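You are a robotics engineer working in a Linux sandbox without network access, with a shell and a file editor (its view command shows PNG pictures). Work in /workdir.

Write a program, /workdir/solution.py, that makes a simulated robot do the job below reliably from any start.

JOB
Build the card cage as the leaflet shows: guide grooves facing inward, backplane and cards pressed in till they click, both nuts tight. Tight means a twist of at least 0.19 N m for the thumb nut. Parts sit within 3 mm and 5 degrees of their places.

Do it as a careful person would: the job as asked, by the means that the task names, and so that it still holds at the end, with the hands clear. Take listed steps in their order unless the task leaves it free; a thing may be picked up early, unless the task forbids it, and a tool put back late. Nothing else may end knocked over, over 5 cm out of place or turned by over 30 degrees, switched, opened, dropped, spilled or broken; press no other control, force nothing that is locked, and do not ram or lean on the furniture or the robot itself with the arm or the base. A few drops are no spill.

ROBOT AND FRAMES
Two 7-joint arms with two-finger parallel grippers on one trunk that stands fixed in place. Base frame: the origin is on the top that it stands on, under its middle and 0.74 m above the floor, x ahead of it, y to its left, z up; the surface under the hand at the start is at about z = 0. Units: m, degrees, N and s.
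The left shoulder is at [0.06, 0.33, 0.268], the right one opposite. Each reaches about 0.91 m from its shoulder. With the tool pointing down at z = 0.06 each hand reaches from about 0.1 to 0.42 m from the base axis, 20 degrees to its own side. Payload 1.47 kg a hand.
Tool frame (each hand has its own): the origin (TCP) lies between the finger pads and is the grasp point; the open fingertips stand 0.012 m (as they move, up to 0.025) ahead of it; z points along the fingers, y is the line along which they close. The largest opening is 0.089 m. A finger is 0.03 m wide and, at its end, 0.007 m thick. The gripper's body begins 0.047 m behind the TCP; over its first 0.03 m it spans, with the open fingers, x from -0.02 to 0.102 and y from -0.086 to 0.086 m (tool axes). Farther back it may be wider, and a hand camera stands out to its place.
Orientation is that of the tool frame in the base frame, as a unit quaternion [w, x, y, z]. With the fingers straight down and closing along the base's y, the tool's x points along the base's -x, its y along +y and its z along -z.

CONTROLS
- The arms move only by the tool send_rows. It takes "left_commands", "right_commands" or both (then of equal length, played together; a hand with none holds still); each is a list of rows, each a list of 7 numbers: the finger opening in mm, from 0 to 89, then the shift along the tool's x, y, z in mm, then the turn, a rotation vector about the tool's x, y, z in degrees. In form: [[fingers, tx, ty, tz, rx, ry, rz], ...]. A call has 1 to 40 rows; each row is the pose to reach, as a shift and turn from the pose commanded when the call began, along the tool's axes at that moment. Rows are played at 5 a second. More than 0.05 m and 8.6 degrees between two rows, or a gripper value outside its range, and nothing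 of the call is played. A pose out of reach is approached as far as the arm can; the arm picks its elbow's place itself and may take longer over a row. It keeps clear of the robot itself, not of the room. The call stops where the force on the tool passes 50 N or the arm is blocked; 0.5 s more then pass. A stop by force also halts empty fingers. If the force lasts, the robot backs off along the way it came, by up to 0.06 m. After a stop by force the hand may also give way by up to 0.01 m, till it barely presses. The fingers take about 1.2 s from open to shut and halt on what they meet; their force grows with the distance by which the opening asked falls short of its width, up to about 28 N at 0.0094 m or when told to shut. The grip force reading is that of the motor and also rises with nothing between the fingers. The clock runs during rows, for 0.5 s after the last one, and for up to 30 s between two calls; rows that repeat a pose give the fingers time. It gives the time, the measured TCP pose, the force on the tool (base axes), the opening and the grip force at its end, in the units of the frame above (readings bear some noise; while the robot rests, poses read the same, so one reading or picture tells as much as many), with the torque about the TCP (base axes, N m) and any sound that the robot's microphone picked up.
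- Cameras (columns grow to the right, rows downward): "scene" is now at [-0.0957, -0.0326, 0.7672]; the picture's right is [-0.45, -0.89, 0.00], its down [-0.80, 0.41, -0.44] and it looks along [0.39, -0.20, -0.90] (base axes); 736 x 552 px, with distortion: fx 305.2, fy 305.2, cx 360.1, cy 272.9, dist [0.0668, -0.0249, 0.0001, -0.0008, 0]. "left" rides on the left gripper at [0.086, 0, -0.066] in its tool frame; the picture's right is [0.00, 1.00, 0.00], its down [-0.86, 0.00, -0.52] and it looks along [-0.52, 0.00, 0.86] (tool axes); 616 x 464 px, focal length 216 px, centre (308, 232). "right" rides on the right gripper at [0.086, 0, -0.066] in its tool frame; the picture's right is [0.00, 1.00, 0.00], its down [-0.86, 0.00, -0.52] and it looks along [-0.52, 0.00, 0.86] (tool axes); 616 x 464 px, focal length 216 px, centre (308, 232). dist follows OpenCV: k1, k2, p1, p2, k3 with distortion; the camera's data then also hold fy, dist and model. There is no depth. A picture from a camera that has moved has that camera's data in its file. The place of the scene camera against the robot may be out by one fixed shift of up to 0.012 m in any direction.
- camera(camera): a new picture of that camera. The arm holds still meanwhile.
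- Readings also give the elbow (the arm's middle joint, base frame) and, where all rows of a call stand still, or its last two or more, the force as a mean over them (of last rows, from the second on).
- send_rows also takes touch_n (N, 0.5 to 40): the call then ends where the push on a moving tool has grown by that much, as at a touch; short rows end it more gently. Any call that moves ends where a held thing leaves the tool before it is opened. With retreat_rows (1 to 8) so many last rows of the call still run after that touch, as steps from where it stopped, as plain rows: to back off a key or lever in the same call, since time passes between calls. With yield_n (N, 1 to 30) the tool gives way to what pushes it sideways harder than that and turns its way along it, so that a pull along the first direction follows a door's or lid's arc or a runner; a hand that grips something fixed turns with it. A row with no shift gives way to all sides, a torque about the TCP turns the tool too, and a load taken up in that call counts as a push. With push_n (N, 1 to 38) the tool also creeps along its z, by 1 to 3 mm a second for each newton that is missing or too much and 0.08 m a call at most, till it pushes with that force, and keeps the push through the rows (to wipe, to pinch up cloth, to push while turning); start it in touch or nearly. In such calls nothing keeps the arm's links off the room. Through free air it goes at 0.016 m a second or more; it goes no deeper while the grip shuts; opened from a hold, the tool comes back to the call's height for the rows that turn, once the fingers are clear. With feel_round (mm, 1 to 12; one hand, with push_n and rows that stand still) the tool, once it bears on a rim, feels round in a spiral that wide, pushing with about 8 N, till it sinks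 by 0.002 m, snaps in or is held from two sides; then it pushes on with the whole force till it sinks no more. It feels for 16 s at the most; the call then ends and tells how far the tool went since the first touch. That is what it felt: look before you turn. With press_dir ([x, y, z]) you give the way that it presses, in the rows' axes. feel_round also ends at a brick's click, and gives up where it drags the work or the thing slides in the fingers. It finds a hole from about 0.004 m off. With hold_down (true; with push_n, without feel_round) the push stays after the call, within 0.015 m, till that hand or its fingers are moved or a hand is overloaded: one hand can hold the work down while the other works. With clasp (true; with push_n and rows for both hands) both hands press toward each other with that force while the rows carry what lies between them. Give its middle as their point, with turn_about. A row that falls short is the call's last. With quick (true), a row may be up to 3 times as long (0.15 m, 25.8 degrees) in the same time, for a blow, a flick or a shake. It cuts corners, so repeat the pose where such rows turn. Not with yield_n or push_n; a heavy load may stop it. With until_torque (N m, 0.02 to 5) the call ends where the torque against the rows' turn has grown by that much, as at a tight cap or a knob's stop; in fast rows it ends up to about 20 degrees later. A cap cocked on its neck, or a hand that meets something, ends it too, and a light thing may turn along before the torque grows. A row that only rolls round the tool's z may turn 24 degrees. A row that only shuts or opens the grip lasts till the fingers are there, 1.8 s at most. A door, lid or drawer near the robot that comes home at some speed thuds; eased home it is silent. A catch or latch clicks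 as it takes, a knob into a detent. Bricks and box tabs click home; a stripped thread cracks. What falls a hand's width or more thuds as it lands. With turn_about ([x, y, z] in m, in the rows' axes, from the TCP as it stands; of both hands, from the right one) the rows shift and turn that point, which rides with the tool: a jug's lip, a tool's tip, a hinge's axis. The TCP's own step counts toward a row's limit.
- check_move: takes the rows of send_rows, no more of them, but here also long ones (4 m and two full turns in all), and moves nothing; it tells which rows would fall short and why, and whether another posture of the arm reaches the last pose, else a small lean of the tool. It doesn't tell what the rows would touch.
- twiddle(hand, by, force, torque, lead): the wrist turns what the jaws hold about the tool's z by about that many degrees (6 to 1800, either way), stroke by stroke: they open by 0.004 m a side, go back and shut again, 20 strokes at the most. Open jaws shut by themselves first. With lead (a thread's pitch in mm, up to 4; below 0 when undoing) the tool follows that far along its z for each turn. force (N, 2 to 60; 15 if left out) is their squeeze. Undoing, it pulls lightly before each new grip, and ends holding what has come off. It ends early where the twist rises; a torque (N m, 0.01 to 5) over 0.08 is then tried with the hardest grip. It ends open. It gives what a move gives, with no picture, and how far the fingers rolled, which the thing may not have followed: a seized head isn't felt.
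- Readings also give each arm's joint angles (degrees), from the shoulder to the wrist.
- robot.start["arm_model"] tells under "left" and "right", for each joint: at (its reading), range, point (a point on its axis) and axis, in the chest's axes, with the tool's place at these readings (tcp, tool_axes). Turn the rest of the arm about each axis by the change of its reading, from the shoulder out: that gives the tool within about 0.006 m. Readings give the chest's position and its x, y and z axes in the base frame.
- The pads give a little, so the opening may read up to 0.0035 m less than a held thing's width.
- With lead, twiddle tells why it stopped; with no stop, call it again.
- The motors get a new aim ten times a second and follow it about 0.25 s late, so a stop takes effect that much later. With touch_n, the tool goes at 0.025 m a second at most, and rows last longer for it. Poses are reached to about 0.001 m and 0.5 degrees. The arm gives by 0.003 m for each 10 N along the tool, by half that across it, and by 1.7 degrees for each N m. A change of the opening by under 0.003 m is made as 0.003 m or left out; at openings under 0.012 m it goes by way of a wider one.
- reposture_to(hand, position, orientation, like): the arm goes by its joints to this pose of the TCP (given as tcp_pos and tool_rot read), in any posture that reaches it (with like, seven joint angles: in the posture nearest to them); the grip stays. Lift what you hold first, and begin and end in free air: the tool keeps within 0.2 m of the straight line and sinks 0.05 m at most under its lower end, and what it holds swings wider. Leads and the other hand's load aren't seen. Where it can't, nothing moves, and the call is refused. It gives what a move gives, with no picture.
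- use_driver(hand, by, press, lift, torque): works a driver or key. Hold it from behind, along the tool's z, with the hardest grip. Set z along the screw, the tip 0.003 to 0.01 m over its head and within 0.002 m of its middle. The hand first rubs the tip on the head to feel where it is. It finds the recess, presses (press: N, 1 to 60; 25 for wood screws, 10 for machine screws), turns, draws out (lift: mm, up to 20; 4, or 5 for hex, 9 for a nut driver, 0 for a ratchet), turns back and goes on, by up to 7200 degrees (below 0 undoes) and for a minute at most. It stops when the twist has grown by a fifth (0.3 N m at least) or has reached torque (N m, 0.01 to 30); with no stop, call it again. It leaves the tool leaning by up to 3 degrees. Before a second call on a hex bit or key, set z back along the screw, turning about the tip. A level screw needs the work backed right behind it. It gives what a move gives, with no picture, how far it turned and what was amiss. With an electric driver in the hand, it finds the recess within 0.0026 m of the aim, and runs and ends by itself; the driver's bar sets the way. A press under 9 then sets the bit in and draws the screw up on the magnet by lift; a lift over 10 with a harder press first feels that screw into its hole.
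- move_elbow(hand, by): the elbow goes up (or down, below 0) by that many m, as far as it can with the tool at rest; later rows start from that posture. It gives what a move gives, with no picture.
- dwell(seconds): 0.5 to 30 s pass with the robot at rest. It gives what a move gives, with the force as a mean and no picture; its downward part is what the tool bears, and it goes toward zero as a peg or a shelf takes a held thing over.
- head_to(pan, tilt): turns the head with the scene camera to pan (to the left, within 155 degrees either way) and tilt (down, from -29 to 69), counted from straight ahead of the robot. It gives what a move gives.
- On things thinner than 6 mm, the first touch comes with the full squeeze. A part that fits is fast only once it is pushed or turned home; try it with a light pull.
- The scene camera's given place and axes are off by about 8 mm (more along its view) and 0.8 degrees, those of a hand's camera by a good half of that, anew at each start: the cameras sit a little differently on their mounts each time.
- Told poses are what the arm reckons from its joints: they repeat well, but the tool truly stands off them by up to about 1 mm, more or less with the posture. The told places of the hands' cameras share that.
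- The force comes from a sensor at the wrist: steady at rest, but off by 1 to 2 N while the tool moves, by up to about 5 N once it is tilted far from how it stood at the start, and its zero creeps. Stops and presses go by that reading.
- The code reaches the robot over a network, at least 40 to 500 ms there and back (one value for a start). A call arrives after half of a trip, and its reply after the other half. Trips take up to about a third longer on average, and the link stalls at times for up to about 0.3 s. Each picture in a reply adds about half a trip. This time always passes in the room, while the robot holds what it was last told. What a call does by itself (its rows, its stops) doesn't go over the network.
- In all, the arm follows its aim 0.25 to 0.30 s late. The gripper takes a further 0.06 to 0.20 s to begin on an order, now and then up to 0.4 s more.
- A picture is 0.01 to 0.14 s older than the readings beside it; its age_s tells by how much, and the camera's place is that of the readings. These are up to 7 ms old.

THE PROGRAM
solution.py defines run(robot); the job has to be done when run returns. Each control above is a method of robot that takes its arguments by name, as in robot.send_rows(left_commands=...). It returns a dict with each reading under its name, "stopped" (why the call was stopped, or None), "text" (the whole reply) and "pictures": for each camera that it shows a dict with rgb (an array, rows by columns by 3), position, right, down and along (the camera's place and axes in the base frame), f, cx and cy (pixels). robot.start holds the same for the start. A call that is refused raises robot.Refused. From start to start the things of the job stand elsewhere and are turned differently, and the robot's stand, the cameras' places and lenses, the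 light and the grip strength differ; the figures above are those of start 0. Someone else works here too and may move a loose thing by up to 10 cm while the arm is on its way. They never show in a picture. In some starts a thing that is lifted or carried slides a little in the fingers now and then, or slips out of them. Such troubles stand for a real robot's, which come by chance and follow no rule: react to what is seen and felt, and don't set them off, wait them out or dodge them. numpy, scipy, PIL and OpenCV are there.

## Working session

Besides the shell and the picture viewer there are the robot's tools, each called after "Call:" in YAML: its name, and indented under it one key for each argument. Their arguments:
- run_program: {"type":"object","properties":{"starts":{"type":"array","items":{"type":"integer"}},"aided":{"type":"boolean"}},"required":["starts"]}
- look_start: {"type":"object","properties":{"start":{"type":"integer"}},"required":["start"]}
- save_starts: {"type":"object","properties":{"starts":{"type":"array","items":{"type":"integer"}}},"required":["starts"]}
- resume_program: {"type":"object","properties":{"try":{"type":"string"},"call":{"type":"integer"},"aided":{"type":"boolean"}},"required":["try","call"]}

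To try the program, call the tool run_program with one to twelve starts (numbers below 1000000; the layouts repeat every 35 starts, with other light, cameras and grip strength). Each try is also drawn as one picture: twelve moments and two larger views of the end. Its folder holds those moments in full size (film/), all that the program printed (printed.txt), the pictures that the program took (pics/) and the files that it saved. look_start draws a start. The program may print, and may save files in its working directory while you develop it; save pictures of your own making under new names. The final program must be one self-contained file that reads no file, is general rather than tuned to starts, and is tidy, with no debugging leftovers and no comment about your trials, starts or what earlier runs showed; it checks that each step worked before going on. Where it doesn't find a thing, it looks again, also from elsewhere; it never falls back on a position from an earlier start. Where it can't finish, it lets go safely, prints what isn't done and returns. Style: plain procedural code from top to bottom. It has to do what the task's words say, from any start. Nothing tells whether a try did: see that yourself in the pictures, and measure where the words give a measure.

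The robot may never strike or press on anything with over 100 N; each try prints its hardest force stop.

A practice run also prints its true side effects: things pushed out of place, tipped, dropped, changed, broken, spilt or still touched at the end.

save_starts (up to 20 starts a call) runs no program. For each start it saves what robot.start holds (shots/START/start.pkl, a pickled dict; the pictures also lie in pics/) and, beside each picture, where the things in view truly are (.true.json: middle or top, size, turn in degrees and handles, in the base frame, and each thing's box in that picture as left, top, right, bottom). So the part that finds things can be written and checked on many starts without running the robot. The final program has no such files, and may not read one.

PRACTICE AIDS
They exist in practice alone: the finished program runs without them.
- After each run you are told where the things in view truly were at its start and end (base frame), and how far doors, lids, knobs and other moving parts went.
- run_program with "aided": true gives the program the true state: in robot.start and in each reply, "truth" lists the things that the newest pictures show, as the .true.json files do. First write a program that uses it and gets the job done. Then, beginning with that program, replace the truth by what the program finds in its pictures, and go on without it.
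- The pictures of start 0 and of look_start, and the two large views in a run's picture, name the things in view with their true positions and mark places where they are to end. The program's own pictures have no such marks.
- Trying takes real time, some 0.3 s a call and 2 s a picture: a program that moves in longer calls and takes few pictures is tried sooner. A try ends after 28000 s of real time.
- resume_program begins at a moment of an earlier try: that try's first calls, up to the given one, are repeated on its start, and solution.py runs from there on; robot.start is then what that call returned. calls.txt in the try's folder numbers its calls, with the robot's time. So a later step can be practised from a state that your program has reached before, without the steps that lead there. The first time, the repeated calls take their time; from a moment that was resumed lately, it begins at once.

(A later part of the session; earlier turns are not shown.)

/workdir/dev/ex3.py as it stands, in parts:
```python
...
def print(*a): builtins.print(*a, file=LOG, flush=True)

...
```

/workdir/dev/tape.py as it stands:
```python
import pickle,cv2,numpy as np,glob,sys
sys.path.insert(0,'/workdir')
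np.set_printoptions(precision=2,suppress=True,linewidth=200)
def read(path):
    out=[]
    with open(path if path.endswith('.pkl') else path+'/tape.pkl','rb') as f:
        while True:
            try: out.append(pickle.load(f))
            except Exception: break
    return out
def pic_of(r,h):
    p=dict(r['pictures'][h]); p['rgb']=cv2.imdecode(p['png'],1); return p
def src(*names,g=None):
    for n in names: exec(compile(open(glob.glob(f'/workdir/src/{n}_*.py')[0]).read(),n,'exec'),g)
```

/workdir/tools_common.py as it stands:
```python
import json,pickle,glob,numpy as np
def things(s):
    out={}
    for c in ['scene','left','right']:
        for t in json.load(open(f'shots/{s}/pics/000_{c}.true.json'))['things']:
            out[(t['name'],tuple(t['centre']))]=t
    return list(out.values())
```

Call:
run_program:
  starts: [0,1,2,3,6,8,14,15,17,19,26,29]
  aided: true

```text
start 0: the program ran to its end; ended at 843 s after 377 calls; force stops 0; side effects: none; picture: runs/017_start0/film.png
truly, at the start (base frame, m): cage chassis middle [0.266, -0.231, 0.064], turned -9.0 degrees; card guide middle [0.349, 0.055, 0.048], turned 90.0 degrees; card guide middle [0.349, 0.015, 0.048], turned 90.0 degrees; card guide middle [0.349, -0.025, 0.048], turned 90.0 degrees; card guide middle [0.349, -0.065, 0.048], turned 90.0 degrees; card guide middle [0.401, 0.055, 0.048], turned -90.0 degrees; card guide middle [0.401, 0.015, 0.048], turned -90.0 degrees; card guide middle [0.401, -0.025, 0.048], turned -90.0 degrees; card guide middle [0.401, -0.065, 0.048], turned -90.0 degrees; hold-down bar middle [0.09, -0.587, 0.006], turned 98.0 degrees; backplane middle [0.167, 0.083, 0.008], turned -126.0 degrees; green card middle [0.345, -0.434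, 0.053], turned -90.0 degrees; blue card middle [0.345, -0.566, 0.053], turned -90.0 degrees; yellow card middle [0.345, -0.478, 0.053], turned -90.0 degrees; thumb nut middle [0.223, -0.399, 0.007], turned 77.0 degrees; thumb nut middle [0.194, -0.501, 0.007], turned -46.0 degrees
truly, at the end (base frame, m): cage chassis middle [0.266, -0.231, 0.064], turned -9.0 degrees; card guide middle [0.333, -0.189, 0.053], turned -9.0 degrees; card guide middle [0.294, -0.182, 0.053], turned -8.0 degrees; card guide middle [0.254, -0.177, 0.053], turned -9.0 degrees; card guide middle [0.215, -0.171, 0.053], turned -9.0 degrees; card guide middle [0.318, -0.292, 0.053], turned 171.0 degrees; card guide middle [0.278, -0.285, 0.053], turned 171.0 degrees; card guide middle [0.239, -0.28, 0.053], turned 171.0 degrees; card guide middle [0.199, -0.273, 0.053], turned 171.0 degrees; hold-down bar middle [0.27, -0.202, 0.109], turned 171.0 degrees; backplane middle [0.266, -0.231, 0.022], turned -9.0 degrees; red card middle [0.207, -0.222, 0.07], turned -9.0 degrees; green card middle [0.246, -0.228, 0.07], turned -9.0 degrees; blue card middle [0.286, -0.234, 0.07], turned -9.0 degrees; yellow card middle [0.325, -0.24, 0.07], turned -9.0 degrees; thumb nut middle [0.168, -0.186, 0.122], turned 146.0 degrees
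green card: stopped in row 6 (right hand): the held thing left the tool; the commanded pose is now the measured one
done

start 1: the program ran to its end; ended at 807 s after 364 calls; force stops 0; side effects: none; picture: runs/017_start1/film.png
truly, at the start (base frame, m): cage chassis middle [0.308, 0.248, 0.064], turned -6.0 degrees; card guide middle [0.349, 0.555, 0.048], turned 90.0 degrees; card guide middle [0.349, 0.515, 0.048], turned 90.0 degrees; card guide middle [0.349, 0.475, 0.048], turned 90.0 degrees; card guide middle [0.349, 0.435, 0.048], turned 90.0 degrees; card guide middle [0.401, 0.555, 0.048], turned -90.0 degrees; card guide middle [0.401, 0.515, 0.048], turned -90.0 degrees; card guide middle [0.401, 0.475, 0.048], turned -90.0 degrees; card guide middle [0.401, 0.435, 0.048], turned -90.0 degrees; hold-down bar middle [0.289, -0.246, 0.006], turned 179.0 degrees; backplane middle [0.17, 0.558, 0.008], turned -130.0 degrees; red card middle [0.345, -0.022, 0.053], turned -90.0 degrees; green card middle [0.345, 0.066, 0.053], turned -90.0 degrees; blue card middle [0.345, -0.066, 0.053], turned -90.0 degrees; yellow card middle [0.345, 0.022, 0.053], turned -90.0 degrees; thumb nut middle [0.111, 0.012, 0.007], turned 95.0 degrees
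truly, at the end (base frame, m): cage chassis middle [0.308, 0.248, 0.064], turned -6.0 degrees; card guide middle [0.293, 0.302, 0.053], turned -6.0 degrees; card guide middle [0.254, 0.306, 0.053], turned -6.0 degrees; card guide middle [0.363, 0.19, 0.053], turned 174.0 degrees; card guide middle [0.323, 0.194, 0.053], turned 174.0 degrees; card guide middle [0.283, 0.198, 0.053], turned 174.0 degrees; card guide middle [0.243, 0.202, 0.053], turned 174.0 degrees; hold-down bar middle [0.311, 0.278, 0.109], turned 174.0 degrees; backplane middle [0.308, 0.248, 0.022], turned -5.0 degrees; red card middle [0.249, 0.254, 0.07], turned -6.0 degrees; green card middle [0.288, 0.25, 0.07], turned -6.0 degrees; blue card middle [0.328, 0.246, 0.07], turned -6.0 degrees; yellow card middle [0.368, 0.242, 0.07], turned -5.0 degrees; thumb nut middle [0.415, 0.267, 0.122], turned 80.0 degrees; thumb nut middle [0.208, 0.288, 0.122], turned 28.0 degrees; leaflet middle [0.589, 0.347, 0.133], turned -81.0 degrees
done

start 2: the program ran to its end; ended at 826 s after 366 calls; force stops 0; side effects: none; picture: runs/017_start2/film.png
truly, at the start (base frame, m): cage chassis middle [0.223, -0.367, 0.064], turned 84.0 degrees; card guide middle [0.349, -0.045, 0.048], turned 90.0 degrees; card guide middle [0.349, -0.085, 0.048], turned 90.0 degrees; card guide middle [0.349, -0.125, 0.048], turned 90.0 degrees; card guide middle [0.349, -0.165, 0.048], turned 90.0 degrees; card guide middle [0.401, -0.045, 0.048], turned -90.0 degrees; card guide middle [0.401, -0.085, 0.048], turned -90.0 degrees; card guide middle [0.401, -0.125, 0.048], turned -90.0 degrees; card guide middle [0.401, -0.165, 0.048], turned -90.0 degrees; hold-down bar middle [0.134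, -0.665, 0.006], turned 175.0 degrees; backplane middle [0.147, -0.117, 0.008], turned -40.0 degrees; red card middle [0.345, -0.622, 0.053], turned -90.0 degrees; blue card middle [0.345, -0.666, 0.053], turned -90.0 degrees; yellow card middle [0.345, -0.578, 0.053], turned -90.0 degrees; thumb nut middle [0.464, -0.669, 0.007], turned 177.0 degrees; thumb nut middle [0.145, -0.829, 0.007], turned -92.0 degrees
truly, at the end (base frame, m): cage chassis middle [0.223, -0.367, 0.064], turned 84.0 degrees; card guide middle [0.177, -0.302, 0.053], turned 85.0 degrees; card guide middle [0.173, -0.342, 0.053], turned 84.0 degrees; card guide middle [0.169, -0.382, 0.053], turned 84.0 degrees; card guide middle [0.165, -0.422, 0.053], turned 84.0 degrees; card guide middle [0.281, -0.313, 0.053], turned -96.0 degrees; card guide middle [0.276, -0.353, 0.053], turned -96.0 degrees; card guide middle [0.273, -0.393, 0.053], turned -95.0 degrees; card guide middle [0.268, -0.432, 0.053], turned -96.0 degrees; hold-down bar middle [0.193, -0.365, 0.109], turned 84.0 degrees; backplane middle [0.223, -0.367, 0.022], turned 84.0 degrees; red card middle [0.217, -0.427, 0.07], turned 84.0 degrees; green card middle [0.221, -0.387, 0.07], turned 84.0 degrees; blue card middle [0.225, -0.347, 0.07], turned 84.0 degrees; yellow card middle [0.229, -0.308, 0.07], turned 84.0 degrees; thumb nut middle [0.182, -0.468, 0.122], turned 159.0 degrees
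done

start 3: the program ran to its end; ended at 904 s after 410 calls; force stops 0; side effects: none; picture: runs/017_start3/film.png
truly, at the start (base frame, m): cage chassis middle [0.26, -0.1, 0.064], turned -90.0 degrees; card guide middle [0.299, 0.205, 0.048], turned 90.0 degrees; card guide middle [0.299, 0.165, 0.048], turned 90.0 degrees; card guide middle [0.299, 0.125, 0.048], turned 90.0 degrees; card guide middle [0.299, 0.085, 0.048], turned 90.0 degrees; card guide middle [0.351, 0.205, 0.048], turned -90.0 degrees; card guide middle [0.351, 0.165, 0.048], turned -90.0 degrees; card guide middle [0.351, 0.125, 0.048], turned -90.0 degrees; card guide middle [0.351, 0.085, 0.048], turned -90.0 degrees; hold-down bar middle [0.13, -0.132, 0.006], turned -86.0 degrees; backplane middle [0.132, 0.14, 0.008], turned -123.0 degrees; red card middle [0.295, -0.372, 0.053], turned -90.0 degrees; green card middle [0.295, -0.284, 0.053], turned -90.0 degrees; blue card middle [0.295, -0.416, 0.053], turned -90.0 degrees; yellow card middle [0.295, -0.328, 0.053], turned -90.0 degrees; thumb nut middle [0.416, -0.34, 0.007], turned -116.0 degrees
truly, at the end (base frame, m): cage chassis middle [0.26, -0.1, 0.064], turned -90.0 degrees; card guide middle [0.312, -0.16, 0.053], turned -90.0 degrees; card guide middle [0.312, -0.12, 0.053], turned -90.0 degrees; card guide middle [0.312, -0.08, 0.053], turned -90.0 degrees; card guide middle [0.312, -0.04, 0.053], turned -90.0 degrees; card guide middle [0.208, -0.16, 0.053], turned 90.0 degrees; card guide middle [0.208, -0.12, 0.053], turned 90.0 degrees; card guide middle [0.208, -0.08, 0.053], turned 90.0 degrees; card guide middle [0.208, -0.04, 0.053], turned 90.0 degrees; hold-down bar middle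 [0.29, -0.099, 0.109], turned -90.0 degrees; backplane middle [0.26, -0.1, 0.022], turned -90.0 degrees; red card middle [0.26, -0.04, 0.07], turned -90.0 degrees; green card middle [0.26, -0.08, 0.07], turned -90.0 degrees; blue card middle [0.26, -0.12, 0.07], turned -90.0 degrees; yellow card middle [0.26, -0.16, 0.07], turned -90.0 degrees; thumb nut middle [0.29, 0.004, 0.122], turned -67.0 degrees
backplane: stopped in row 6 (left hand): the held thing left the tool; the commanded pose is now the measured one
red card: stopped in row 5 (right hand): the held thing left the tool; the commanded pose is now the measured one
done

start 6: the program ran to its end; ended at 775 s after 371 calls; force stops 0; side effects: none; picture: runs/017_start6/film.png
truly, at the start (base frame, m): cage chassis middle [0.413, -0.29, 0.064], turned 37.0 degrees; card guide middle [0.208, 0.003, 0.048], turned 135.0 degrees; card guide middle [0.236, -0.025, 0.048], turned 135.0 degrees; card guide middle [0.264, -0.054, 0.048], turned 135.0 degrees; card guide middle [0.293, -0.082, 0.048], turned 135.0 degrees; card guide middle [0.245, 0.04, 0.048], turned -45.0 degrees; card guide middle [0.273, 0.011, 0.048], turned -45.0 degrees; card guide middle [0.301, -0.017, 0.048], turned -45.0 degrees; card guide middle [0.33, -0.045, 0.048], turned -45.0 degrees; hold-down bar middle [0.467, -0.624, 0.006], turned -172.0 degrees; backplane middle [0.187, -0.213, 0.008], turned -1.0 degrees; red card middle [0.613, -0.408, 0.053], turned -45.0 degrees; green card middle [0.551, -0.346, 0.053], turned -45.0 degrees; blue card middle [0.644, -0.439, 0.053], turned -45.0 degrees; yellow card middle [0.582, -0.377, 0.053], turned -45.0 degrees; thumb nut middle [0.622, -0.65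, 0.007], turned 81.0 degrees
truly, at the end (base frame, m): cage chassis middle [0.413, -0.29, 0.064], turned 36.0 degrees; card guide middle [0.43, -0.212, 0.053], turned 37.0 degrees; card guide middle [0.398, -0.236, 0.053], turned 37.0 degrees; card guide middle [0.366, -0.26, 0.053], turned 37.0 degrees; card guide middle [0.334, -0.283, 0.053], turned 37.0 degrees; card guide middle [0.492, -0.296, 0.053], turned -144.0 degrees; card guide middle [0.46, -0.32, 0.053], turned -144.0 degrees; card guide middle [0.428, -0.343, 0.053], turned -144.0 degrees; card guide middle [0.396, -0.367, 0.053], turned -144.0 degrees; hold-down bar middle [0.396, -0.265, 0.109], turned -144.0 degrees; backplane middle [0.413, -0.29, 0.022], turned 36.0 degrees; red card middle [0.365, -0.325, 0.07], turned 36.0 degrees; green card middle [0.397, -0.301, 0.07], turned 36.0 degrees; blue card middle [0.429, -0.278, 0.07], turned 36.0 degrees; yellow card middle [0.462, -0.254, 0.07], turned 36.0 degrees; thumb nut middle [0.312, -0.327, 0.122], turned 104.0 degrees
done

start 8: the program ran to its end; ended at 798 s after 363 calls; force stops 0; side effects: none; picture: runs/017_start8/film.png
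truly, at the start (base frame, m): cage chassis middle [0.359, -0.268, 0.064], turned -24.0 degrees; card guide middle [0.208, 0.003, 0.048], turned 135.0 degrees; card guide middle [0.236, -0.025, 0.048], turned 135.0 degrees; card guide middle [0.264, -0.054, 0.048], turned 135.0 degrees; card guide middle [0.293, -0.082, 0.048], turned 135.0 degrees; card guide middle [0.245, 0.04, 0.048], turned -45.0 degrees; card guide middle [0.273, 0.011, 0.048], turned -45.0 degrees; card guide middle [0.301, -0.017, 0.048], turned -45.0 degrees; card guide middle [0.33, -0.045, 0.048], turned -45.0 degrees; hold-down bar middle [0.364, -0.61, 0.006], turned 124.0 degrees; backplane middle [0.127, -0.123, 0.008], turned -164.0 degrees; red card middle [0.613, -0.408, 0.053], turned -45.0 degrees; green card middle [0.551, -0.346, 0.053], turned -45.0 degrees; blue card middle [0.644, -0.439, 0.053], turned -45.0 degrees; yellow card middle [0.582, -0.377, 0.053], turned -45.0 degrees; thumb nut middle [0.815, -0.455, 0.007], turned -110.0 degrees
truly, at the end (base frame, m): cage chassis middle [0.359, -0.268, 0.064], turned -24.0 degrees; card guide middle [0.435, -0.244, 0.053], turned -24.0 degrees; card guide middle [0.398, -0.228, 0.053], turned -24.0 degrees; card guide middle [0.362, -0.212, 0.053], turned -24.0 degrees; card guide middle [0.325, -0.196, 0.053], turned -24.0 degrees; card guide middle [0.393, -0.339, 0.053], turned 156.0 degrees; card guide middle [0.357, -0.324, 0.053], turned 156.0 degrees; card guide middle [0.32, -0.307, 0.053], turned 156.0 degrees; card guide middle [0.283, -0.291, 0.053], turned 156.0 degrees; hold-down bar middle [0.371, -0.241, 0.109], turned 156.0 degrees; backplane middle [0.359, -0.268, 0.022], turned -24.0 degrees; red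 card middle [0.304, -0.243, 0.07], turned -24.0 degrees; green card middle [0.341, -0.26, 0.07], turned -24.0 degrees; blue card middle [0.378, -0.276, 0.07], turned -24.0 degrees; yellow card middle [0.414, -0.292, 0.07], turned -24.0 degrees; thumb nut middle [0.467, -0.282, 0.122], turned -114.0 degrees
done

start 14: the program ran to its end; ended at 540 s after 360 calls; force stops 0; side effects: none; picture: runs/017_start14/film.png
truly, at the start (base frame, m): cage chassis middle [0.28, 0.337, 0.064], turned -3.0 degrees; card guide middle [0.349, 0.655, 0.048], turned 90.0 degrees; card guide middle [0.349, 0.615, 0.048], turned 90.0 degrees; card guide middle [0.349, 0.575, 0.048], turned 90.0 degrees; card guide middle [0.349, 0.535, 0.048], turned 90.0 degrees; card guide middle [0.401, 0.655, 0.048], turned -90.0 degrees; card guide middle [0.401, 0.615, 0.048], turned -90.0 degrees; card guide middle [0.401, 0.575, 0.048], turned -90.0 degrees; card guide middle [0.401, 0.535, 0.048], turned -90.0 degrees; hold-down bar middle [0.176, 0.132, 0.006], turned -118.0 degrees; backplane middle [0.124, 0.523, 0.008], turned 141.0 degrees; red card middle [0.345, 0.078, 0.053], turned -90.0 degrees; green card middle [0.345, 0.166, 0.053], turned -90.0 degrees; blue card middle [0.345, 0.034, 0.053], turned -90.0 degrees; yellow card middle [0.345, 0.122, 0.053], turned -90.0 degrees; thumb nut middle [0.272, -0.09, 0.007], turned -48.0 degrees
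truly, at the end (base frame, m): cage chassis middle [0.281, 0.338, 0.064], turned -3.0 degrees; card guide middle [0.304, 0.389, 0.053], turned -3.0 degrees; card guide middle [0.264, 0.391, 0.053], turned -3.0 degrees; card guide middle [0.224, 0.393, 0.053], turned -3.0 degrees; card guide middle [0.338, 0.283, 0.053], turned 177.0 degrees; card guide middle [0.298, 0.285, 0.053], turned 177.0 degrees; card guide middle [0.259, 0.287, 0.053], turned 177.0 degrees; card guide middle [0.219, 0.29, 0.053], turned 177.0 degrees; hold-down bar middle [0.283, 0.368, 0.109], turned -3.0 degrees; backplane middle [0.281, 0.338, 0.022], turned -3.0 degrees; red card middle [0.221, 0.341, 0.07], turned -3.0 degrees; green card middle [0.261, 0.339, 0.07], turned -3.0 degrees; blue card middle [0.301, 0.337, 0.07], turned -3.0 degrees; yellow card middle [0.341, 0.335, 0.07], turned -3.0 degrees; thumb nut middle [0.272, -0.09, 0.007], turned -48.0 degrees; thumb nut middle [0.179, 0.374, 0.128], turned -4.0 degrees
first nut: no hand can turn the first nut
first nut: no hand can turn the first nut
first nut: no hand can turn the first nut
first nut: no hand can turn the first nut
first nut: no hand can turn the first nut
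first nut: no hand can turn the first nut
first nut: no hand can turn the first nut
not done from first nut

start 15: the program ran to its end; ended at 1021 s after 420 calls; force stops 0; side effects: none; picture: runs/017_start15/film.png
truly, at the start (base frame, m): cage chassis middle [0.23, 0.165, 0.064], turned 178.0 degrees; card guide middle [0.299, 0.505, 0.048], turned 90.0 degrees; card guide middle [0.299, 0.465, 0.048], turned 90.0 degrees; card guide middle [0.299, 0.425, 0.048], turned 90.0 degrees; card guide middle [0.299, 0.385, 0.048], turned 90.0 degrees; card guide middle [0.351, 0.505, 0.048], turned -90.0 degrees; card guide middle [0.351, 0.465, 0.048], turned -90.0 degrees; card guide middle [0.351, 0.425, 0.048], turned -90.0 degrees; card guide middle [0.351, 0.385, 0.048], turned -90.0 degrees; hold-down bar middle [0.043, -0.084, 0.006], turned 3.0 degrees; backplane middle [0.116, 0.462, 0.008], turned 166.0 degrees; red card middle [0.295, -0.072, 0.053], turned -90.0 degrees; green card middle [0.295, 0.016, 0.053], turned -90.0 degrees; blue card middle [0.295, -0.116, 0.053], turned -90.0 degrees; yellow card middle [0.295, -0.028, 0.053], turned -90.0 degrees; thumb nut middle [0.12, 0.006, 0.007], turned 11.0 degrees
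truly, at the end (base frame, m): cage chassis middle [0.23, 0.166, 0.064], turned 178.0 degrees; card guide middle [0.168, 0.116, 0.053], turned 178.0 degrees; card guide middle [0.208, 0.115, 0.053], turned 178.0 degrees; card guide middle [0.248, 0.113, 0.053], turned 178.0 degrees; card guide middle [0.288, 0.112, 0.053], turned 178.0 degrees; card guide middle [0.172, 0.22, 0.053], turned -2.0 degrees; card guide middle [0.212, 0.218, 0.053], turned -3.0 degrees; card guide middle [0.252, 0.217, 0.053], turned -2.0 degrees; card guide middle [0.292, 0.216, 0.053], turned -2.0 degrees; hold-down bar middle [0.23, 0.136, 0.109], turned -2.0 degrees; backplane middle [0.23, 0.166, 0.022], turned 178.0 degrees; red card middle [0.29, 0.164, 0.07], turned 178.0 degrees; green card middle [0.25, 0.165, 0.07], turned 178.0 degrees; blue card middle [0.21, 0.166, 0.07], turned 178.0 degrees; yellow card middle [0.17, 0.168, 0.07], turned 178.0 degrees; thumb nut middle [0.125, 0.139, 0.122], turned -56.0 degrees
backplane: the left arm does not reach
backplane: the left arm does not reach
backplane: the backplane is not where it was
done

start 17: the program ran to its end; ended at 577 s after 385 calls; force stops 0; side effects: none; picture: runs/017_start17/film.png
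truly, at the start (base frame, m): cage chassis middle [0.271, 0.201, 0.064], turned -8.0 degrees; card guide middle [0.568, 0.358, 0.048], turned 45.0 degrees; card guide middle [0.54, 0.33, 0.048], turned 45.0 degrees; card guide middle [0.512, 0.301, 0.048], turned 45.0 degrees; card guide middle [0.484, 0.273, 0.048], turned 45.0 degrees; card guide middle [0.605, 0.321, 0.048], turned -135.0 degrees; card guide middle [0.577, 0.293, 0.048], turned -135.0 degrees; card guide middle [0.549, 0.265, 0.048], turned -135.0 degrees; card guide middle [0.52, 0.236, 0.048], turned -135.0 degrees; hold-down bar middle [0.01, 0.172, 0.006], turned -55.0 degrees; backplane middle [0.407, 0.493, 0.008], turned 33.0 degrees; red card middle [0.158, -0.047, 0.053], turned -135.0 degrees; green card middle [0.22, 0.015, 0.053], turned -135.0 degrees; blue card middle [0.127, -0.079, 0.053], turned -135.0 degrees; yellow card middle [0.189, -0.016, 0.053], turned -135.0 degrees; thumb nut middle [0.044, -0.143, 0.007], turned -141.0 degrees
truly, at the end (base frame, m): cage chassis middle [0.272, 0.201, 0.064], turned -8.0 degrees; card guide middle [0.299, 0.249, 0.053], turned -8.0 degrees; card guide middle [0.22, 0.261, 0.053], turned -8.0 degrees; card guide middle [0.324, 0.141, 0.053], turned 172.0 degrees; card guide middle [0.284, 0.147, 0.053], turned 172.0 degrees; card guide middle [0.245, 0.152, 0.053], turned 172.0 degrees; card guide middle [0.205, 0.158, 0.053], turned 172.0 degrees; hold-down bar middle [0.276, 0.231, 0.109], turned 172.0 degrees; backplane middle [0.272, 0.201, 0.022], turned -8.0 degrees; red card middle [0.212, 0.209, 0.07], turned -8.0 degrees; green card middle [0.252, 0.204, 0.07], turned -8.0 degrees; blue card middle [0.292, 0.198, 0.07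], turned -8.0 degrees; yellow card middle [0.331, 0.193, 0.07], turned -8.0 degrees; thumb nut middle [0.173, 0.245, 0.128], turned 33.0 degrees; thumb nut middle [-0.063, -0.146, 0.007], turned 63.0 degrees; polyimide tape roll middle [0.17, -0.523, 0.01], turned -132.0 degrees
bar: reposture_to was refused: it found no way there; nothing moved
bar: reposture_to was refused: it found no way there; nothing moved
first nut: no hand can turn the first nut
first nut: no hand can turn the first nut
first nut: no hand can turn the first nut
first nut: no hand can turn the first nut
first nut: no hand can turn the first nut
first nut: no hand can turn the first nut
first nut: no hand can turn the first nut
not done from first nut

start 19: the program ran to its end; ended at 588 s after 367 calls; force stops 0; side effects: none; picture: runs/017_start19/film.png
truly, at the start (base frame, m): cage chassis middle [0.275, -0.268, 0.064], turned 22.0 degrees; card guide middle [0.349, 0.055, 0.048], turned 90.0 degrees; card guide middle [0.349, 0.015, 0.048], turned 90.0 degrees; card guide middle [0.349, -0.025, 0.048], turned 90.0 degrees; card guide middle [0.349, -0.065, 0.048], turned 90.0 degrees; card guide middle [0.401, 0.055, 0.048], turned -90.0 degrees; card guide middle [0.401, 0.015, 0.048], turned -90.0 degrees; card guide middle [0.401, -0.025, 0.048], turned -90.0 degrees; card guide middle [0.401, -0.065, 0.048], turned -90.0 degrees; hold-down bar middle [0.102, -0.56, 0.006], turned -178.0 degrees; backplane middle [0.145, -0.011, 0.008], turned -85.0 degrees; red card middle [0.345, -0.522, 0.053], turned -90.0 degrees; green card middle [0.345, -0.434, 0.053], turned -90.0 degrees; blue card middle [0.345, -0.566, 0.053], turned -90.0 degrees;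 yellow card middle [0.345, -0.478, 0.053], turned -90.0 degrees; thumb nut middle [0.201, -0.447, 0.007], turned 145.0 degrees
truly, at the end (base frame, m): cage chassis middle [0.278, -0.263, 0.064], turned 22.0 degrees; card guide middle [0.314, -0.193, 0.053], turned 22.0 degrees; card guide middle [0.276, -0.208, 0.053], turned 23.0 degrees; card guide middle [0.239, -0.223, 0.053], turned 22.0 degrees; card guide middle [0.202, -0.239, 0.053], turned 22.0 degrees; card guide middle [0.353, -0.289, 0.053], turned -158.0 degrees; card guide middle [0.316, -0.304, 0.053], turned -158.0 degrees; card guide middle [0.279, -0.319, 0.053], turned -158.0 degrees; card guide middle [0.242, -0.334, 0.053], turned -158.0 degrees; hold-down bar middle [0.266, -0.236, 0.109], turned -158.0 degrees; backplane middle [0.278, -0.263, 0.022], turned 22.0 degrees; red card middle [0.222, -0.286, 0.07], turned 22.0 degrees; green card middle [0.259, -0.271, 0.07], turned 23.0 degrees; blue card middle [0.296, -0.256, 0.07], turned 22.0 degrees; yellow card middle [0.333, -0.241, 0.07], turned 22.0 degrees; thumb nut middle [0.17, -0.275, 0.128], turned -163.0 degrees
first nut: no hand can turn the first nut
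first nut: no hand can turn the first nut
first nut: no hand can turn the first nut
first nut: no hand can turn the first nut
first nut: no hand can turn the first nut
first nut: no hand can turn the first nut
first nut: no hand can turn the first nut
not done from first nut

start 26: the program ran to its end; ended at 659 s after 389 calls; force stops 0; side effects: none; picture: runs/017_start26/film.png
truly, at the start (base frame, m): cage chassis middle [0.274, -0.224, 0.064], turned 50.0 degrees; card guide middle [0.137, 0.074, 0.048], turned 135.0 degrees; card guide middle [0.165, 0.045, 0.048], turned 135.0 degrees; card guide middle [0.194, 0.017, 0.048], turned 135.0 degrees; card guide middle [0.222, -0.011, 0.048], turned 135.0 degrees; card guide middle [0.174, 0.11, 0.048], turned -45.0 degrees; card guide middle [0.202, 0.082, 0.048], turned -45.0 degrees; card guide middle [0.23, 0.054, 0.048], turned -45.0 degrees; card guide middle [0.259, 0.026, 0.048], turned -45.0 degrees; hold-down bar middle [0.304, -0.492, 0.006], turned -42.0 degrees; backplane middle [0.12, -0.101, 0.008], turned -147.0 degrees; red card middle [0.543, -0.337, 0.053], turned -45.0 degrees; green card middle [0.48, -0.275, 0.053], turned -45.0 degrees; blue card middle [0.574, -0.368, 0.053], turned -45.0 degrees; yellow card middle [0.511, -0.306, 0.053], turned -45.0 degrees; thumb nut middle [0.692, -0.195, 0.007], turned -168.0 degrees
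truly, at the end (base frame, m): cage chassis middle [0.274, -0.225, 0.064], turned 50.0 degrees; card guide middle [0.274, -0.146, 0.053], turned 50.0 degrees; card guide middle [0.248, -0.176, 0.053], turned 50.0 degrees; card guide middle [0.222, -0.207, 0.053], turned 50.0 degrees; card guide middle [0.196, -0.237, 0.053], turned 49.0 degrees; card guide middle [0.353, -0.213, 0.053], turned -131.0 degrees; card guide middle [0.327, -0.244, 0.053], turned -130.0 degrees; card guide middle [0.301, -0.274, 0.053], turned -130.0 degrees; card guide middle [0.275, -0.305, 0.053], turned -130.0 degrees; hold-down bar middle [0.252, -0.206, 0.109], turned 49.0 degrees; backplane middle [0.274, -0.225, 0.022], turned 50.0 degrees; red card middle [0.235, -0.271, 0.07], turned 49.0 degrees; green card middle [0.261, -0.24, 0.07], turned 50.0 degrees; blue card middle [0.287, -0.21, 0.07], turned 50.0 degrees; yellow card middle [0.313, -0.179, 0.07], turned 50.0 degrees; thumb nut middle [0.184, -0.285, 0.128], turned -118.0 degrees
first nut: no hand can turn the first nut
first nut: no hand can turn the first nut
first nut: no hand can turn the first nut
first nut: no hand can turn the first nut
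first nut: no hand can turn the first nut
first nut: no hand can turn the first nut
first nut: no hand can turn the first nut
not done from first nut

start 29: the program ran to its end; ended at 858 s after 382 calls; force stops 0; side effects: none; picture: runs/017_start29/film.png
truly, at the start (base frame, m): cage chassis middle [0.343, 0.264, 0.064], turned 166.0 degrees; card guide middle [0.349, 0.555, 0.048], turned 90.0 degrees; card guide middle [0.349, 0.515, 0.048], turned 90.0 degrees; card guide middle [0.349, 0.475, 0.048], turned 90.0 degrees; card guide middle [0.349, 0.435, 0.048], turned 90.0 degrees; card guide middle [0.401, 0.555, 0.048], turned -90.0 degrees; card guide middle [0.401, 0.515, 0.048], turned -90.0 degrees; card guide middle [0.401, 0.475, 0.048], turned -90.0 degrees; card guide middle [0.401, 0.435, 0.048], turned -90.0 degrees; hold-down bar middle [0.099, -0.027, 0.006], turned -97.0 degrees; backplane middle [0.16, 0.473, 0.008], turned -80.0 degrees; red card middle [0.345, -0.022, 0.053], turned -90.0 degrees; green card middle [0.345, 0.066, 0.053], turned -90.0 degrees; blue card middle [0.345, -0.066, 0.053], turned -90.0 degrees; yellow card middle [0.345, 0.022, 0.053], turned -90.0 degrees; thumb nut middle [0.156, 0.073, 0.007], turned -83.0 degrees
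truly, at the end (base frame, m): cage chassis middle [0.343, 0.264, 0.064], turned 166.0 degrees; card guide middle [0.272, 0.228, 0.053], turned 166.0 degrees; card guide middle [0.311, 0.218, 0.053], turned 166.0 degrees; card guide middle [0.35, 0.208, 0.053], turned 167.0 degrees; card guide middle [0.389, 0.199, 0.053], turned 166.0 degrees; card guide middle [0.297, 0.329, 0.053], turned -14.0 degrees; card guide middle [0.336, 0.319, 0.053], turned -14.0 degrees; card guide middle [0.375, 0.31, 0.053], turned -14.0 degrees; card guide middle [0.414, 0.3, 0.053], turned -14.0 degrees; hold-down bar middle [0.336, 0.234, 0.109], turned -14.0 degrees; backplane middle [0.343, 0.264, 0.022], turned 166.0 degrees; red card middle [0.401, 0.249, 0.07], turned 166.0 degrees; green card middle [0.363, 0.259, 0.07], turned 166.0 degrees; blue card middle [0.324, 0.269, 0.07], turned 166.0 degrees; yellow card middle [0.285, 0.278, 0.07], turned 166.0 degrees; thumb nut middle [0.235, 0.26, 0.122], turned -47.0 degrees
first nut: the first nut is not where it was
done
```

```bash
cd /workdir && grep -A12 -m1 SHIFT runs/017_start14/log.txt | cut -c1-220; grep -A12 -m1 SHIFT runs/017_start19/log.txt | grep -A1 "25}" | cut -c1-220; echo; for s in 0 3; do grep -B1 -A22 "TROUBLE" runs/017_start$s/log.txt | grep -v "^  \[.*\(repo\|camera\)\| cand " | cut -c1-170 | head -32; done
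```

```text
SHIFT left [  20.    -52.     41.96 -180.      0.      0.  ] [28.98  7.76  0.  ]
  [35] 81s repo l  p=[297.8 284.9 174.2] F=[-0.5, -0.1, 0.2] M=[0.02, -0.07, 0.0] g=88.7  
  [36] camera left 
   refit cage 0.86 [-0.26 -0.44  0.85 -0.06  0.18 -0.08] TRUE-EST [-0.1 -0.4  0.1] yaw 0.0 tilt 0
  [37] 83s send l  p=[297.5 284.2 161.3] F=[-0.3, 0.1, 0.2] M=[-0.01, -0.04, 0.01] g=31.9  
  [38] camera left 
   refit cage 0.86 [-0.18 -0.15  0.19  0.   -0.    0.03] TRUE-EST [ 0.  -0.2 -0.1] yaw -0.0 tilt 0
  [39] 89s send l {'touch_n': 5} p=[296.9 284.7  41.5] F=[-0.5, 0.1, -0.4] M=[-0.01, -0.06, 0.02] g=31.9  
  [40] 91s send l  p=[296.9 284.5  42.4] F=[0.4, 1.2, 0.8] M=[0.08, -0.03, 0.01] g=17.7  
  [41] 92s send l {'touch_n': 25} p=[298.5 284.7  41.6] F=[3.0, 2.7, 0.2] M=[0.08, 0.05, -0.05] g=17.7 STOP stopped in row 1 (left hand): the force on the tool changed by as much as was asked; the c 
  [42] 94s send l  p=[298.4 284.7  41.5] F=[-0.3, -0.1, 0.2] M=[0.02, -0.05, 0.01] g=31.6  
  [43] 96s send l  p=[295.8 284.8 174.8] F=[-0.8, 0.1, 0.1] M=[-0.01, -0.12, 0.0] g=31.6  
  [44] camera left 

  [233] 365s send r  p=[ 344.4 -434.4  221.4] F=[-0.1, 0.2, -0.7] M=[-0.03, -0.03, -0.01] g=0.0 STOP stopped in row 6 (right hand): the held thing left the tool; the comm
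TROUBLE green card stopped in row 6 (right hand): the held thing left the tool; the commanded pose is now the measured one
  [234] 367s send r  p=[ 344.5 -434.4  221.4] F=[0.0, 0.0, -0.2] M=[-0.01, -0.02, 0.0] g=0.0  
LOST green card [ 344.86 -434.18  112.82    0.06    0.12  -89.89]
  [235] 368s send r  p=[ 344.5 -434.4  221.4] F=[-0.1, 0.1, -0.1] M=[-0.02, -0.02, 0.0] g=26.0  
   refit rack 0.8 [ 0.31 -0.3   0.42 -0.    0.    0.06] 
   refit rack 0.82 [-0.04  0.76 -0.26 -0.   -0.    0.1 ] 
   refit rack 0.76 [ 0.15 -0.7  -0.   -0.    0.   -0.04] 
   locate green card rack 0.74 [-1.39  0.06 -0.4   0.13 -1.84 -0.43] TRUE-EST [0.1 0.4 0.7] yaw 0.2 tilt 4
   locate green card rack 0.71 [-1.9   0.2  -0.77  0.25 -1.46 -0.52] TRUE-EST [0.3 0.4 1. ] yaw 0.3 tilt 4
   locate green card rack 0.73 [-1.97  0.11 -0.69  0.15 -1.41 -0.5 ] TRUE-EST [0.3 0.4 0.9] yaw 0.2 tilt 4
PLAN green card right 15 [  -0.     -0.    108.5  -127.28  127.28    0.  ] (302.9, -20.0) (212.3, 28.6) 
  [243] 387s send r  p=[ 344.5 -430.1  175.1] F=[-0.3, 0.1, -0.1] M=[-0.02, -0.05, 0.0] g=26.0  
  [244] 388s send r  p=[ 344.5 -429.7  137.7] F=[-0.1, 0.1, -0.1] M=[-0.02, -0.03, 0.0] g=26.0  
   refit rack 0.73 [-0.17  0.35 -0.42 -0.    0.    0.12] 
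   rider green card 0.61 [-0.12 -0.04  0.04 -0.02 -0.09  0.14] TRUE-EST [0.5 0.3 1. ] yaw -0.1 tilt 4
  [42] 85s send l  p=[128.2 117.6 139. ] F=[0.4, -0.1, -0.1] M=[0.0, 0.06, 0.01] g=0.0 STOP stopped in row 6 (left hand): the held thing left the tool; the commanded pose
TROUBLE backplane stopped in row 6 (left hand): the held thing left the tool; the commanded pose is now the measured one
  [43] 86s send l  p=[128.2 117.6 138.6] F=[0.0, 0.2, -0.2] M=[-0.03, 0.01, 0.0] g=0.0  
LOST backplane [ 131.53  139.37  109.9     0.1     0.1  -123.1 ]
  [44] 88s send l  p=[128.2 117.6 138.5] F=[0.2, 0.2, -0.1] M=[-0.03, 0.04, 0.0] g=26.0  
  [45] 89s send l  p=[128.3 117.6 174.9] F=[-0.1, 0.1, -0.2] M=[-0.03, -0.01, 0.0] g=26.0  
   refit cage 0.85 [-0.28  0.51 -0.16  0.14  0.07  0.08] TRUE-EST [-0.7 -0.4 -0.8] yaw -0.1 tilt 0
   refit cage 0.85 [ 0.14 -0.44 -0.47 -0.    0.   -0.11] TRUE-EST [-0.9  0.  -0.3] yaw 0.0 tilt 0
   refit cage 0.86 [ 0.27  0.13  0.45 -0.   -0.    0.23] TRUE-EST [-1.1 -0.1 -0.7] yaw -0.2 tilt 0
   locate backplane cage 0.04 [-0.45  1.98 -0.17 -0.07  0.02  0.06] TRUE-EST [-239.3 -130.   -14.3] yaw -33.3 tilt 0
   locate backplane cage 0.08 [-0.47  3.58  9.09  1.17  0.09 -0.08] TRUE-EST [-238.9 -132.5  -21. ] yaw -33.1 tilt 0
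   locate backplane cage 0.07 [-1.54  1.31 26.06 -7.32 -2.03  0.67] TRUE-EST [-240.8 -122.1  -47.9] yaw -33.9 tilt 0
--
  [242] 397s send r  p=[ 294.9 -372.2  202.5] F=[-0.7, 0.3, -0.2] M=[-0.05, -0.11, 0.02] g=0.0 STOP stopped in row 5 (right hand): the held thing left the tool; the comma
TROUBLE red card stopped in row 5 (right hand): the held thing left the tool; the commanded pose is now the measured one
  [243] 398s send r  p=[ 294.9 -372.2  202.8] F=[-0.4, 0.5, 0.1] M=[-0.1, -0.08, 0.02] g=0.0  
LOST red card [ 295.66 -372.2    94.08    0.12   -0.12  -89.89]
  [244] 400s send r  p=[ 294.9 -372.2  202.7] F=[-0.5, 0.6, 0.0] M=[-0.1, -0.09, 0.02] g=26.0  
   refit rack 0.79 [ 0.58 -0.22  0.08  0.    0.   -0.05] 
   refit rack 0.85 [-0.13  0.44  0.16  0.    0.    0.01] 
   refit rack 0.78 [ 0.14 -0.71  0.38 -0.    0.    0.01] 
   locate red card rack 0.87 [ 1.66  0.11  0.3   0.37  1.84 -0.07] TRUE-EST [-1.9 -0.4 -0.4] yaw -0.1 tilt 4
   locate red card rack 0.88 [ 2.09  0.47  0.42  0.63  1.55 -0.06] TRUE-EST [-2.1 -0.6 -0.6] yaw -0.1 tilt 4
   locate red card rack 0.88 [ 2.38  0.62  0.45  0.73  1.35 -0.05] TRUE-EST [-2.2 -0.6 -0.6] yaw -0.1 tilt 4
PLAN red card right 13 [  -0.     -0.    108.5  -127.28  127.28    0.  ] (238.9, -10.7) (352.0, 55.3) 
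  [252] 418s send r  p=[ 293.9 -377.7  175.9] F=[-0.2, 0.4, 0.1] M=[-0.06, -0.06, 0.01] g=26.0  
  [253] 419s send r  p=[ 293.5 -377.7  138.9] F=[-0.5, 0.5, -0.2] M=[-0.09, -0.08, 0.01] g=26.0  
   refit rack 0.76 [-0.63  0.18 -0.45 -0.   -0.    0.01] 
   rider red card 0.73 [-0.06 -0.11  0.06 -0.01  0.11 -0.16] TRUE-EST [-1.4 -0.5 -0. ] yaw 0.1 tilt 4
```

```bash
cd /workdir && grep -H "SLID\|way round" runs/017_start*/log.txt | sed 's/runs.017_//; s/.log.txt://' | cut -c1-150; grep -c "let in" runs/017_start*/log.txt | sed 's/runs.017_//; s/.log.txt//' | tr '\n' ' '
```

```text
start0   SLID second nut 0.48 45 [ 0.01 -2.59  0.  ] TRUE-EST [103.1 180.1 -31.8] yaw 34.8 tilt 0
start1   SLID backplane 0.2 342 [-0.44 -4.04  0.01] TRUE-EST [ 0.1 -1.  -1. ] yaw -0.5 tilt 4
start1   SLID backplane 0.65 95 [-0.29 -4.47  3.87] TRUE-EST [ 0.1 -0.6 -0.2] yaw -0.5 tilt 4
start1   SLID guide 3 0.23 13 [-0.04 -1.41 -0.  ] TRUE-EST [-0.5 -0.6 -0.6] yaw -0.4 tilt 0
start15   way round 3 0
start15   way round 2 0
start17   way round 1 20
start17   way round 1 20
start17   way round 1 20
start17   way round 1 3
start17   way round 1 22
start17   way round 1 22
start17   way round 1 19
start2   way round 3 0
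start26   way round 2 0
start26   way round 2 0
start26   SLID guide 7 0.18 13 [0.07 1.55 0.  ] TRUE-EST [-0.5  0.5  0.2] yaw 0.5 tilt 0
start29   way round 2 0
start29   way round 2 0
start6   SLID guide 4 0.33 13 [ 0.15 -1.96  0.01] TRUE-EST [-0.2 -0.2  0.1] yaw 0.4 tilt 1
start6   SLID guide 8 0.36 13 [ 0.05 -2.16  0.  ] TRUE-EST [-0.2  0.5  1.2] yaw 0.6 tilt 0
start0:17 start1:18 start14:16 start15:17 start17:15 start19:15 start2:16 start26:16 start29:16 start3:16 start6:17 start8:16 
```

```bash
cd /workdir && python3 - <<'EOF'
import sys; sys.path.insert(0,'/workdir/dev')
from vt import *
for s in (14,19,17,26):
  k=0
  for n,a,r in read(f'runs/017_start{s}'):
    if a.get('touch_n')==25:
        h='left' if 'left_commands' in a else 'right'
        print(s,k,np.round(a[h+'_commands'],1).tolist(),'moved',((np.array(r[h+'_tcp_pos'])-np.array(last[h+'_tcp_pos']))*1000).round(1),'dt',round(r['time_s']-last['time_s'],2),r[h+'_wrist_force'],r[h+'_moment'])
        if s==14 and k<45: print(r['text'][:900])
    if 'left_tcp_pos' in r: last=r
    k+=1
    if k>70: break
EOF
cat runs/017_start14/printed.txt | tail -3; grep -n "cage chassis" -A12 shots/14/pics/000_scene.true.json | head -30
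```

```text
14 41 [[0.0, 28.5, -9.3, 0.0, 0.0, 0.0, 0.0]] moved [ 1.6  0.2 -0.8] dt 1.4 [3.0, 2.7, 0.2] [0.08, 0.05, -0.05]
time_s: 92.0
left_tcp_pos: [0.2985, 0.2847, 0.0416]
left_tool_rot: [0.0, 1.0, -0.025, -0.005]
left_wrist_force: [3.0, 2.7, 0.2]
left_moment: [0.08, 0.05, -0.05]
left_finger_gap: 0.0177
left_grip_force: 27.7
left_joint angles: [10.3, -20.4, 0.6, 173.8, 0.6, 27.2, 7.4]
left_elbow: [0.0081, 0.3388, 0.5612]
right_tcp_pos: [-0.0387, -0.6971, 0.3295]
right_tool_rot: [0.0, -0.609, 0.793, 0.0]
right_wrist_force: [-0.3, -0.1, 0.0]
right_moment: [0.01, -0.04, 0.0]
right_finger_gap: 0.0887
right_grip_force: 0.0
right_joint angles: [-101.2, -19.2, -3.2, 119.6, -1.1, 79.6, 1.0]
right_elbow: [0.066, -0.283, 0.5621]
left joints allow a turn about the tool's z of: [230.0, -190.0]
chest position: [-0.0002, -0.0001, 0.268]
chest axes: [[1.0, 0.0, 0.0], [0.0, 1.0, 0.0], [0.0, 0.0, 1.0]]
head pan, tilt: [37.5, 60.1]
stopped in row 1 (left hand): the force on the tool changed by as much as was asked; the com
14 51 [[0.0, 28.5, -9.3, 0.0, 0.0, 0.0, 0.0]] moved [ 2.   0.2 -0.7] dt 1.4 [3.1, 1.6, 0.2] [-0.11, -0.02, -0.04]
14 61 [[0.0, 28.5, -9.2, 0.0, 0.0, 0.0, 0.0]] moved [ 4.1  0.4 -1.9] dt 1.6 [5.4, 2.4, 0.0] [0.04, 0.01, -0.02]
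19 46 [[0.0, 36.0, -15.1, 0.0, 0.0, 0.0, 0.0]] moved [ 5.4  4.6 -1.7] dt 1.6 [3.0, 6.2, -0.2] [0.1, 0.11, -0.01]
19 56 [[0.0, 33.2, -13.8, 0.0, 0.0, 0.0, 0.0]] moved [ 3.   1.7 -1.5] dt 1.5 [4.2, 5.0, -0.2] [0.12, -0.01, 0.01]
19 66 [[0.0, 32.7, -4.5, 0.0, 0.0, 0.0, 0.0]] moved [ 2.   1.2 -0.6] dt 1.5 [2.4, 5.1, -0.1] [-0.01, 0.17, 0.03]
17 41 [[0.0, 17.9, 2.2, 0.0, 0.0, 0.0, 0.0]] moved [ 2.9 -0.8 -1.1] dt 1.4 [5.8, -0.2, -0.1] [0.07, 0.02, -0.13]
17 51 [[0.0, 13.9, 5.6, 0.0, 0.0, 0.0, 0.0]] moved [ 1.3 -0.2 -0.4] dt 1.4 [3.8, -2.2, -0.2] [0.05, 0.12, -0.07]
17 61 [[0.0, 13.9, 5.6, 0.0, 0.0, 0.0, 0.0]] moved [ 2.2 -0.7 -0.7] dt 1.5 [2.5, -0.8, -0.4] [0.13, 0.18, 0.0]
26 52 [[0.0, 22.6, 8.1, 0.0, 0.0, 0.0, 0.0]] moved [ 0.7  0.7 -0.7] dt 1.6 [-0.2, 4.0, 0.3] [-0.08, 0.09, -0.01]
26 62 [[0.0, 22.6, 8.1, 0.0, 0.0, 0.0, 0.0]] moved [ 1.8  0.7 -1.6] dt 1.5 [5.3, 3.4, -1.8] [-0.09, -0.05, -0.07]
first nut: no hand can turn the first nut
first nut: no hand can turn the first nut
not done from first nut
1:{"time_s": 0.0, "things": [{"name": "cage chassis", "centre": [0.28, 0.337, 0.064], "size": [0.23, 0.136, 0.128], "yaw": -3.0, "tilt": 0, "foot_top_z": [0.0, 0.128], "box": [328, 192, 417, 305]}, {"name": "card guide", "centre": [0.349, 0.655, 0.048], "size": [0.014, 0.012, 0.088], "yaw": 90.0, "tilt": 0, "foot_top_z": [0.004, 0.092]}, {"name": "card guide", "centre": [0.349, 0.615, 0.048], "size": [0.014, 0.012, 0.088], "yaw": 90.0, "tilt": 0, "foot_top_z": [0.004, 0.092]}, {"name": "card guide", "centre": [0.349, 0.575, 0.048], "size": [0.014, 0.012, 0.088], "yaw": 90.0, "tilt": 0, "foot_top_z": [0.004, 0.092]}, {"name": "card guide", "centre": [0.349, 0.535, 0.048], "size": [0.014, 0.012, 0.088], "yaw": 90.0, "tilt": 0, "foot_top_z": [0.004, 0.092]}, {"name": "card guide",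 "centre": [0.401, 0.655, 0.048], "size": [0.014, 0.012, 0.088], "yaw": -90.0, "tilt": 0, "foot_top_z": [0.004, 0.092]}, {"name": "card guide", "centre": [0.401, 0.615, 0.048], "size": [0.014, 0.012, 0.088], "yaw": -90.0, "tilt": 0, "foot_top_z": [0.004, 0.092]}, {"name": "card guide", "centre": [0.401, 0.575, 0.048], "size": [0.014, 0.012, 0.088], "yaw": -90.0, "tilt": 0, "foot_top_z": [0.004, 0.092]}, {"name": "card guide", "centre": [0.401, 0.535, 0.048], "size": [0.014, 0.012, 0.088], "yaw": -90.0, "tilt": 0, "foot_top_z": [0.004, 0.092]}, {"name": "hold-down bar", "centre": [0.176, 0.132, 0.006], "size": [0.228, 0.016, 0.012], "yaw": -118.0, "tilt": 0, "foot_top_z": [0.0, 0.012], "box": [383, 291, 439, 387]}, {"name": "backplane", "centre": [0.124, 0.523, 0.008], "size": [0.184, 0.078, 0.015], "yaw": 141.0, "tilt": 0, "foot_top_z": [0.0, 0.015], "box": [229, 272, 235, 283]}, {"name": "red card", "centre": [0.345, 0.078, 0.053], "size": [0.02, 0.108, 0.097], "yaw": -90.0, "tilt": 0, "foot_top_z": [0.004, 0.101], "box": [460, 259, 494, 307]}, {"name": "green card", "centre": [0.345, 0.166, 0.053], "size": [0.02, 0.108, 0.097], "yaw": -90.0, "tilt": 0, "foot_top_z": [0.004, 0.101], "box": [426, 239, 459, 286]}, {"name": "blue card", "centre": [0.345, 0.034, 0.053], "size": [0.02, 0.108, 0.097], "yaw": -90.0, "tilt": 0, "foot_top_z": [0.004, 0.101], "box": [477, 269, 513, 318]}, {"name": "yellow card", "centre": [0.345, 0.122, 0.053], "size": [0.02, 0.108, 0.097], "yaw": -90.0, "tilt": 0, "foot_top_z": [0.004, 0.101], "box": [443, 249, 476, 296]}, {"name": "thumb nut", "centre": [0.272, -0.09, 0.007], "size": [0.025, 0.025, 0.014], "yaw": -48.0, "tilt": 0, "foot_top_z": [0.0, 0.014], "box": [518, 356, 533, 369]}]}
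```

```bash
cd /workdir && sed -n 38,44p runs/017_start14/calls.txt | cut -c1-120; cat > solution.py <<'EOF'
import numpy as np
def run(robot):
    def go(tag,row,**k):
        r=robot.send_rows(left_commands=row,**k)
        print(tag,np.round(np.array(r['left_tcp_pos'])*1000,1),r['left_wrist_force'],r['left_moment'],(r['stopped'] or '')[:50])
    print(robot.start['left_tcp_pos'],robot.start['left_finger_gap'])
    for k in range(4): go('up',[[0,0,0,-1.5,0,0,0]]*3)
    for k in range(5): go('drag',[[0,1.9*j,-0.6*j,0,0,0,0] for j in (1,2,3,3,3)])
    go('down',[[0,0,0,6,0,0,0]]*3)
    go('open',[[32,0,0,0,0,0,0]])
    go('rise',[[32,0,0,-40*j,0,0,0] for j in (1,2,3)])
EOF
```

```text
38 83.3 s camera
39 89.0 s send_rows
40 90.6 s send_rows
41 92.0 s send_rows
42 93.7 s send_rows
43 95.6 s send_rows
44 95.8 s camera
```

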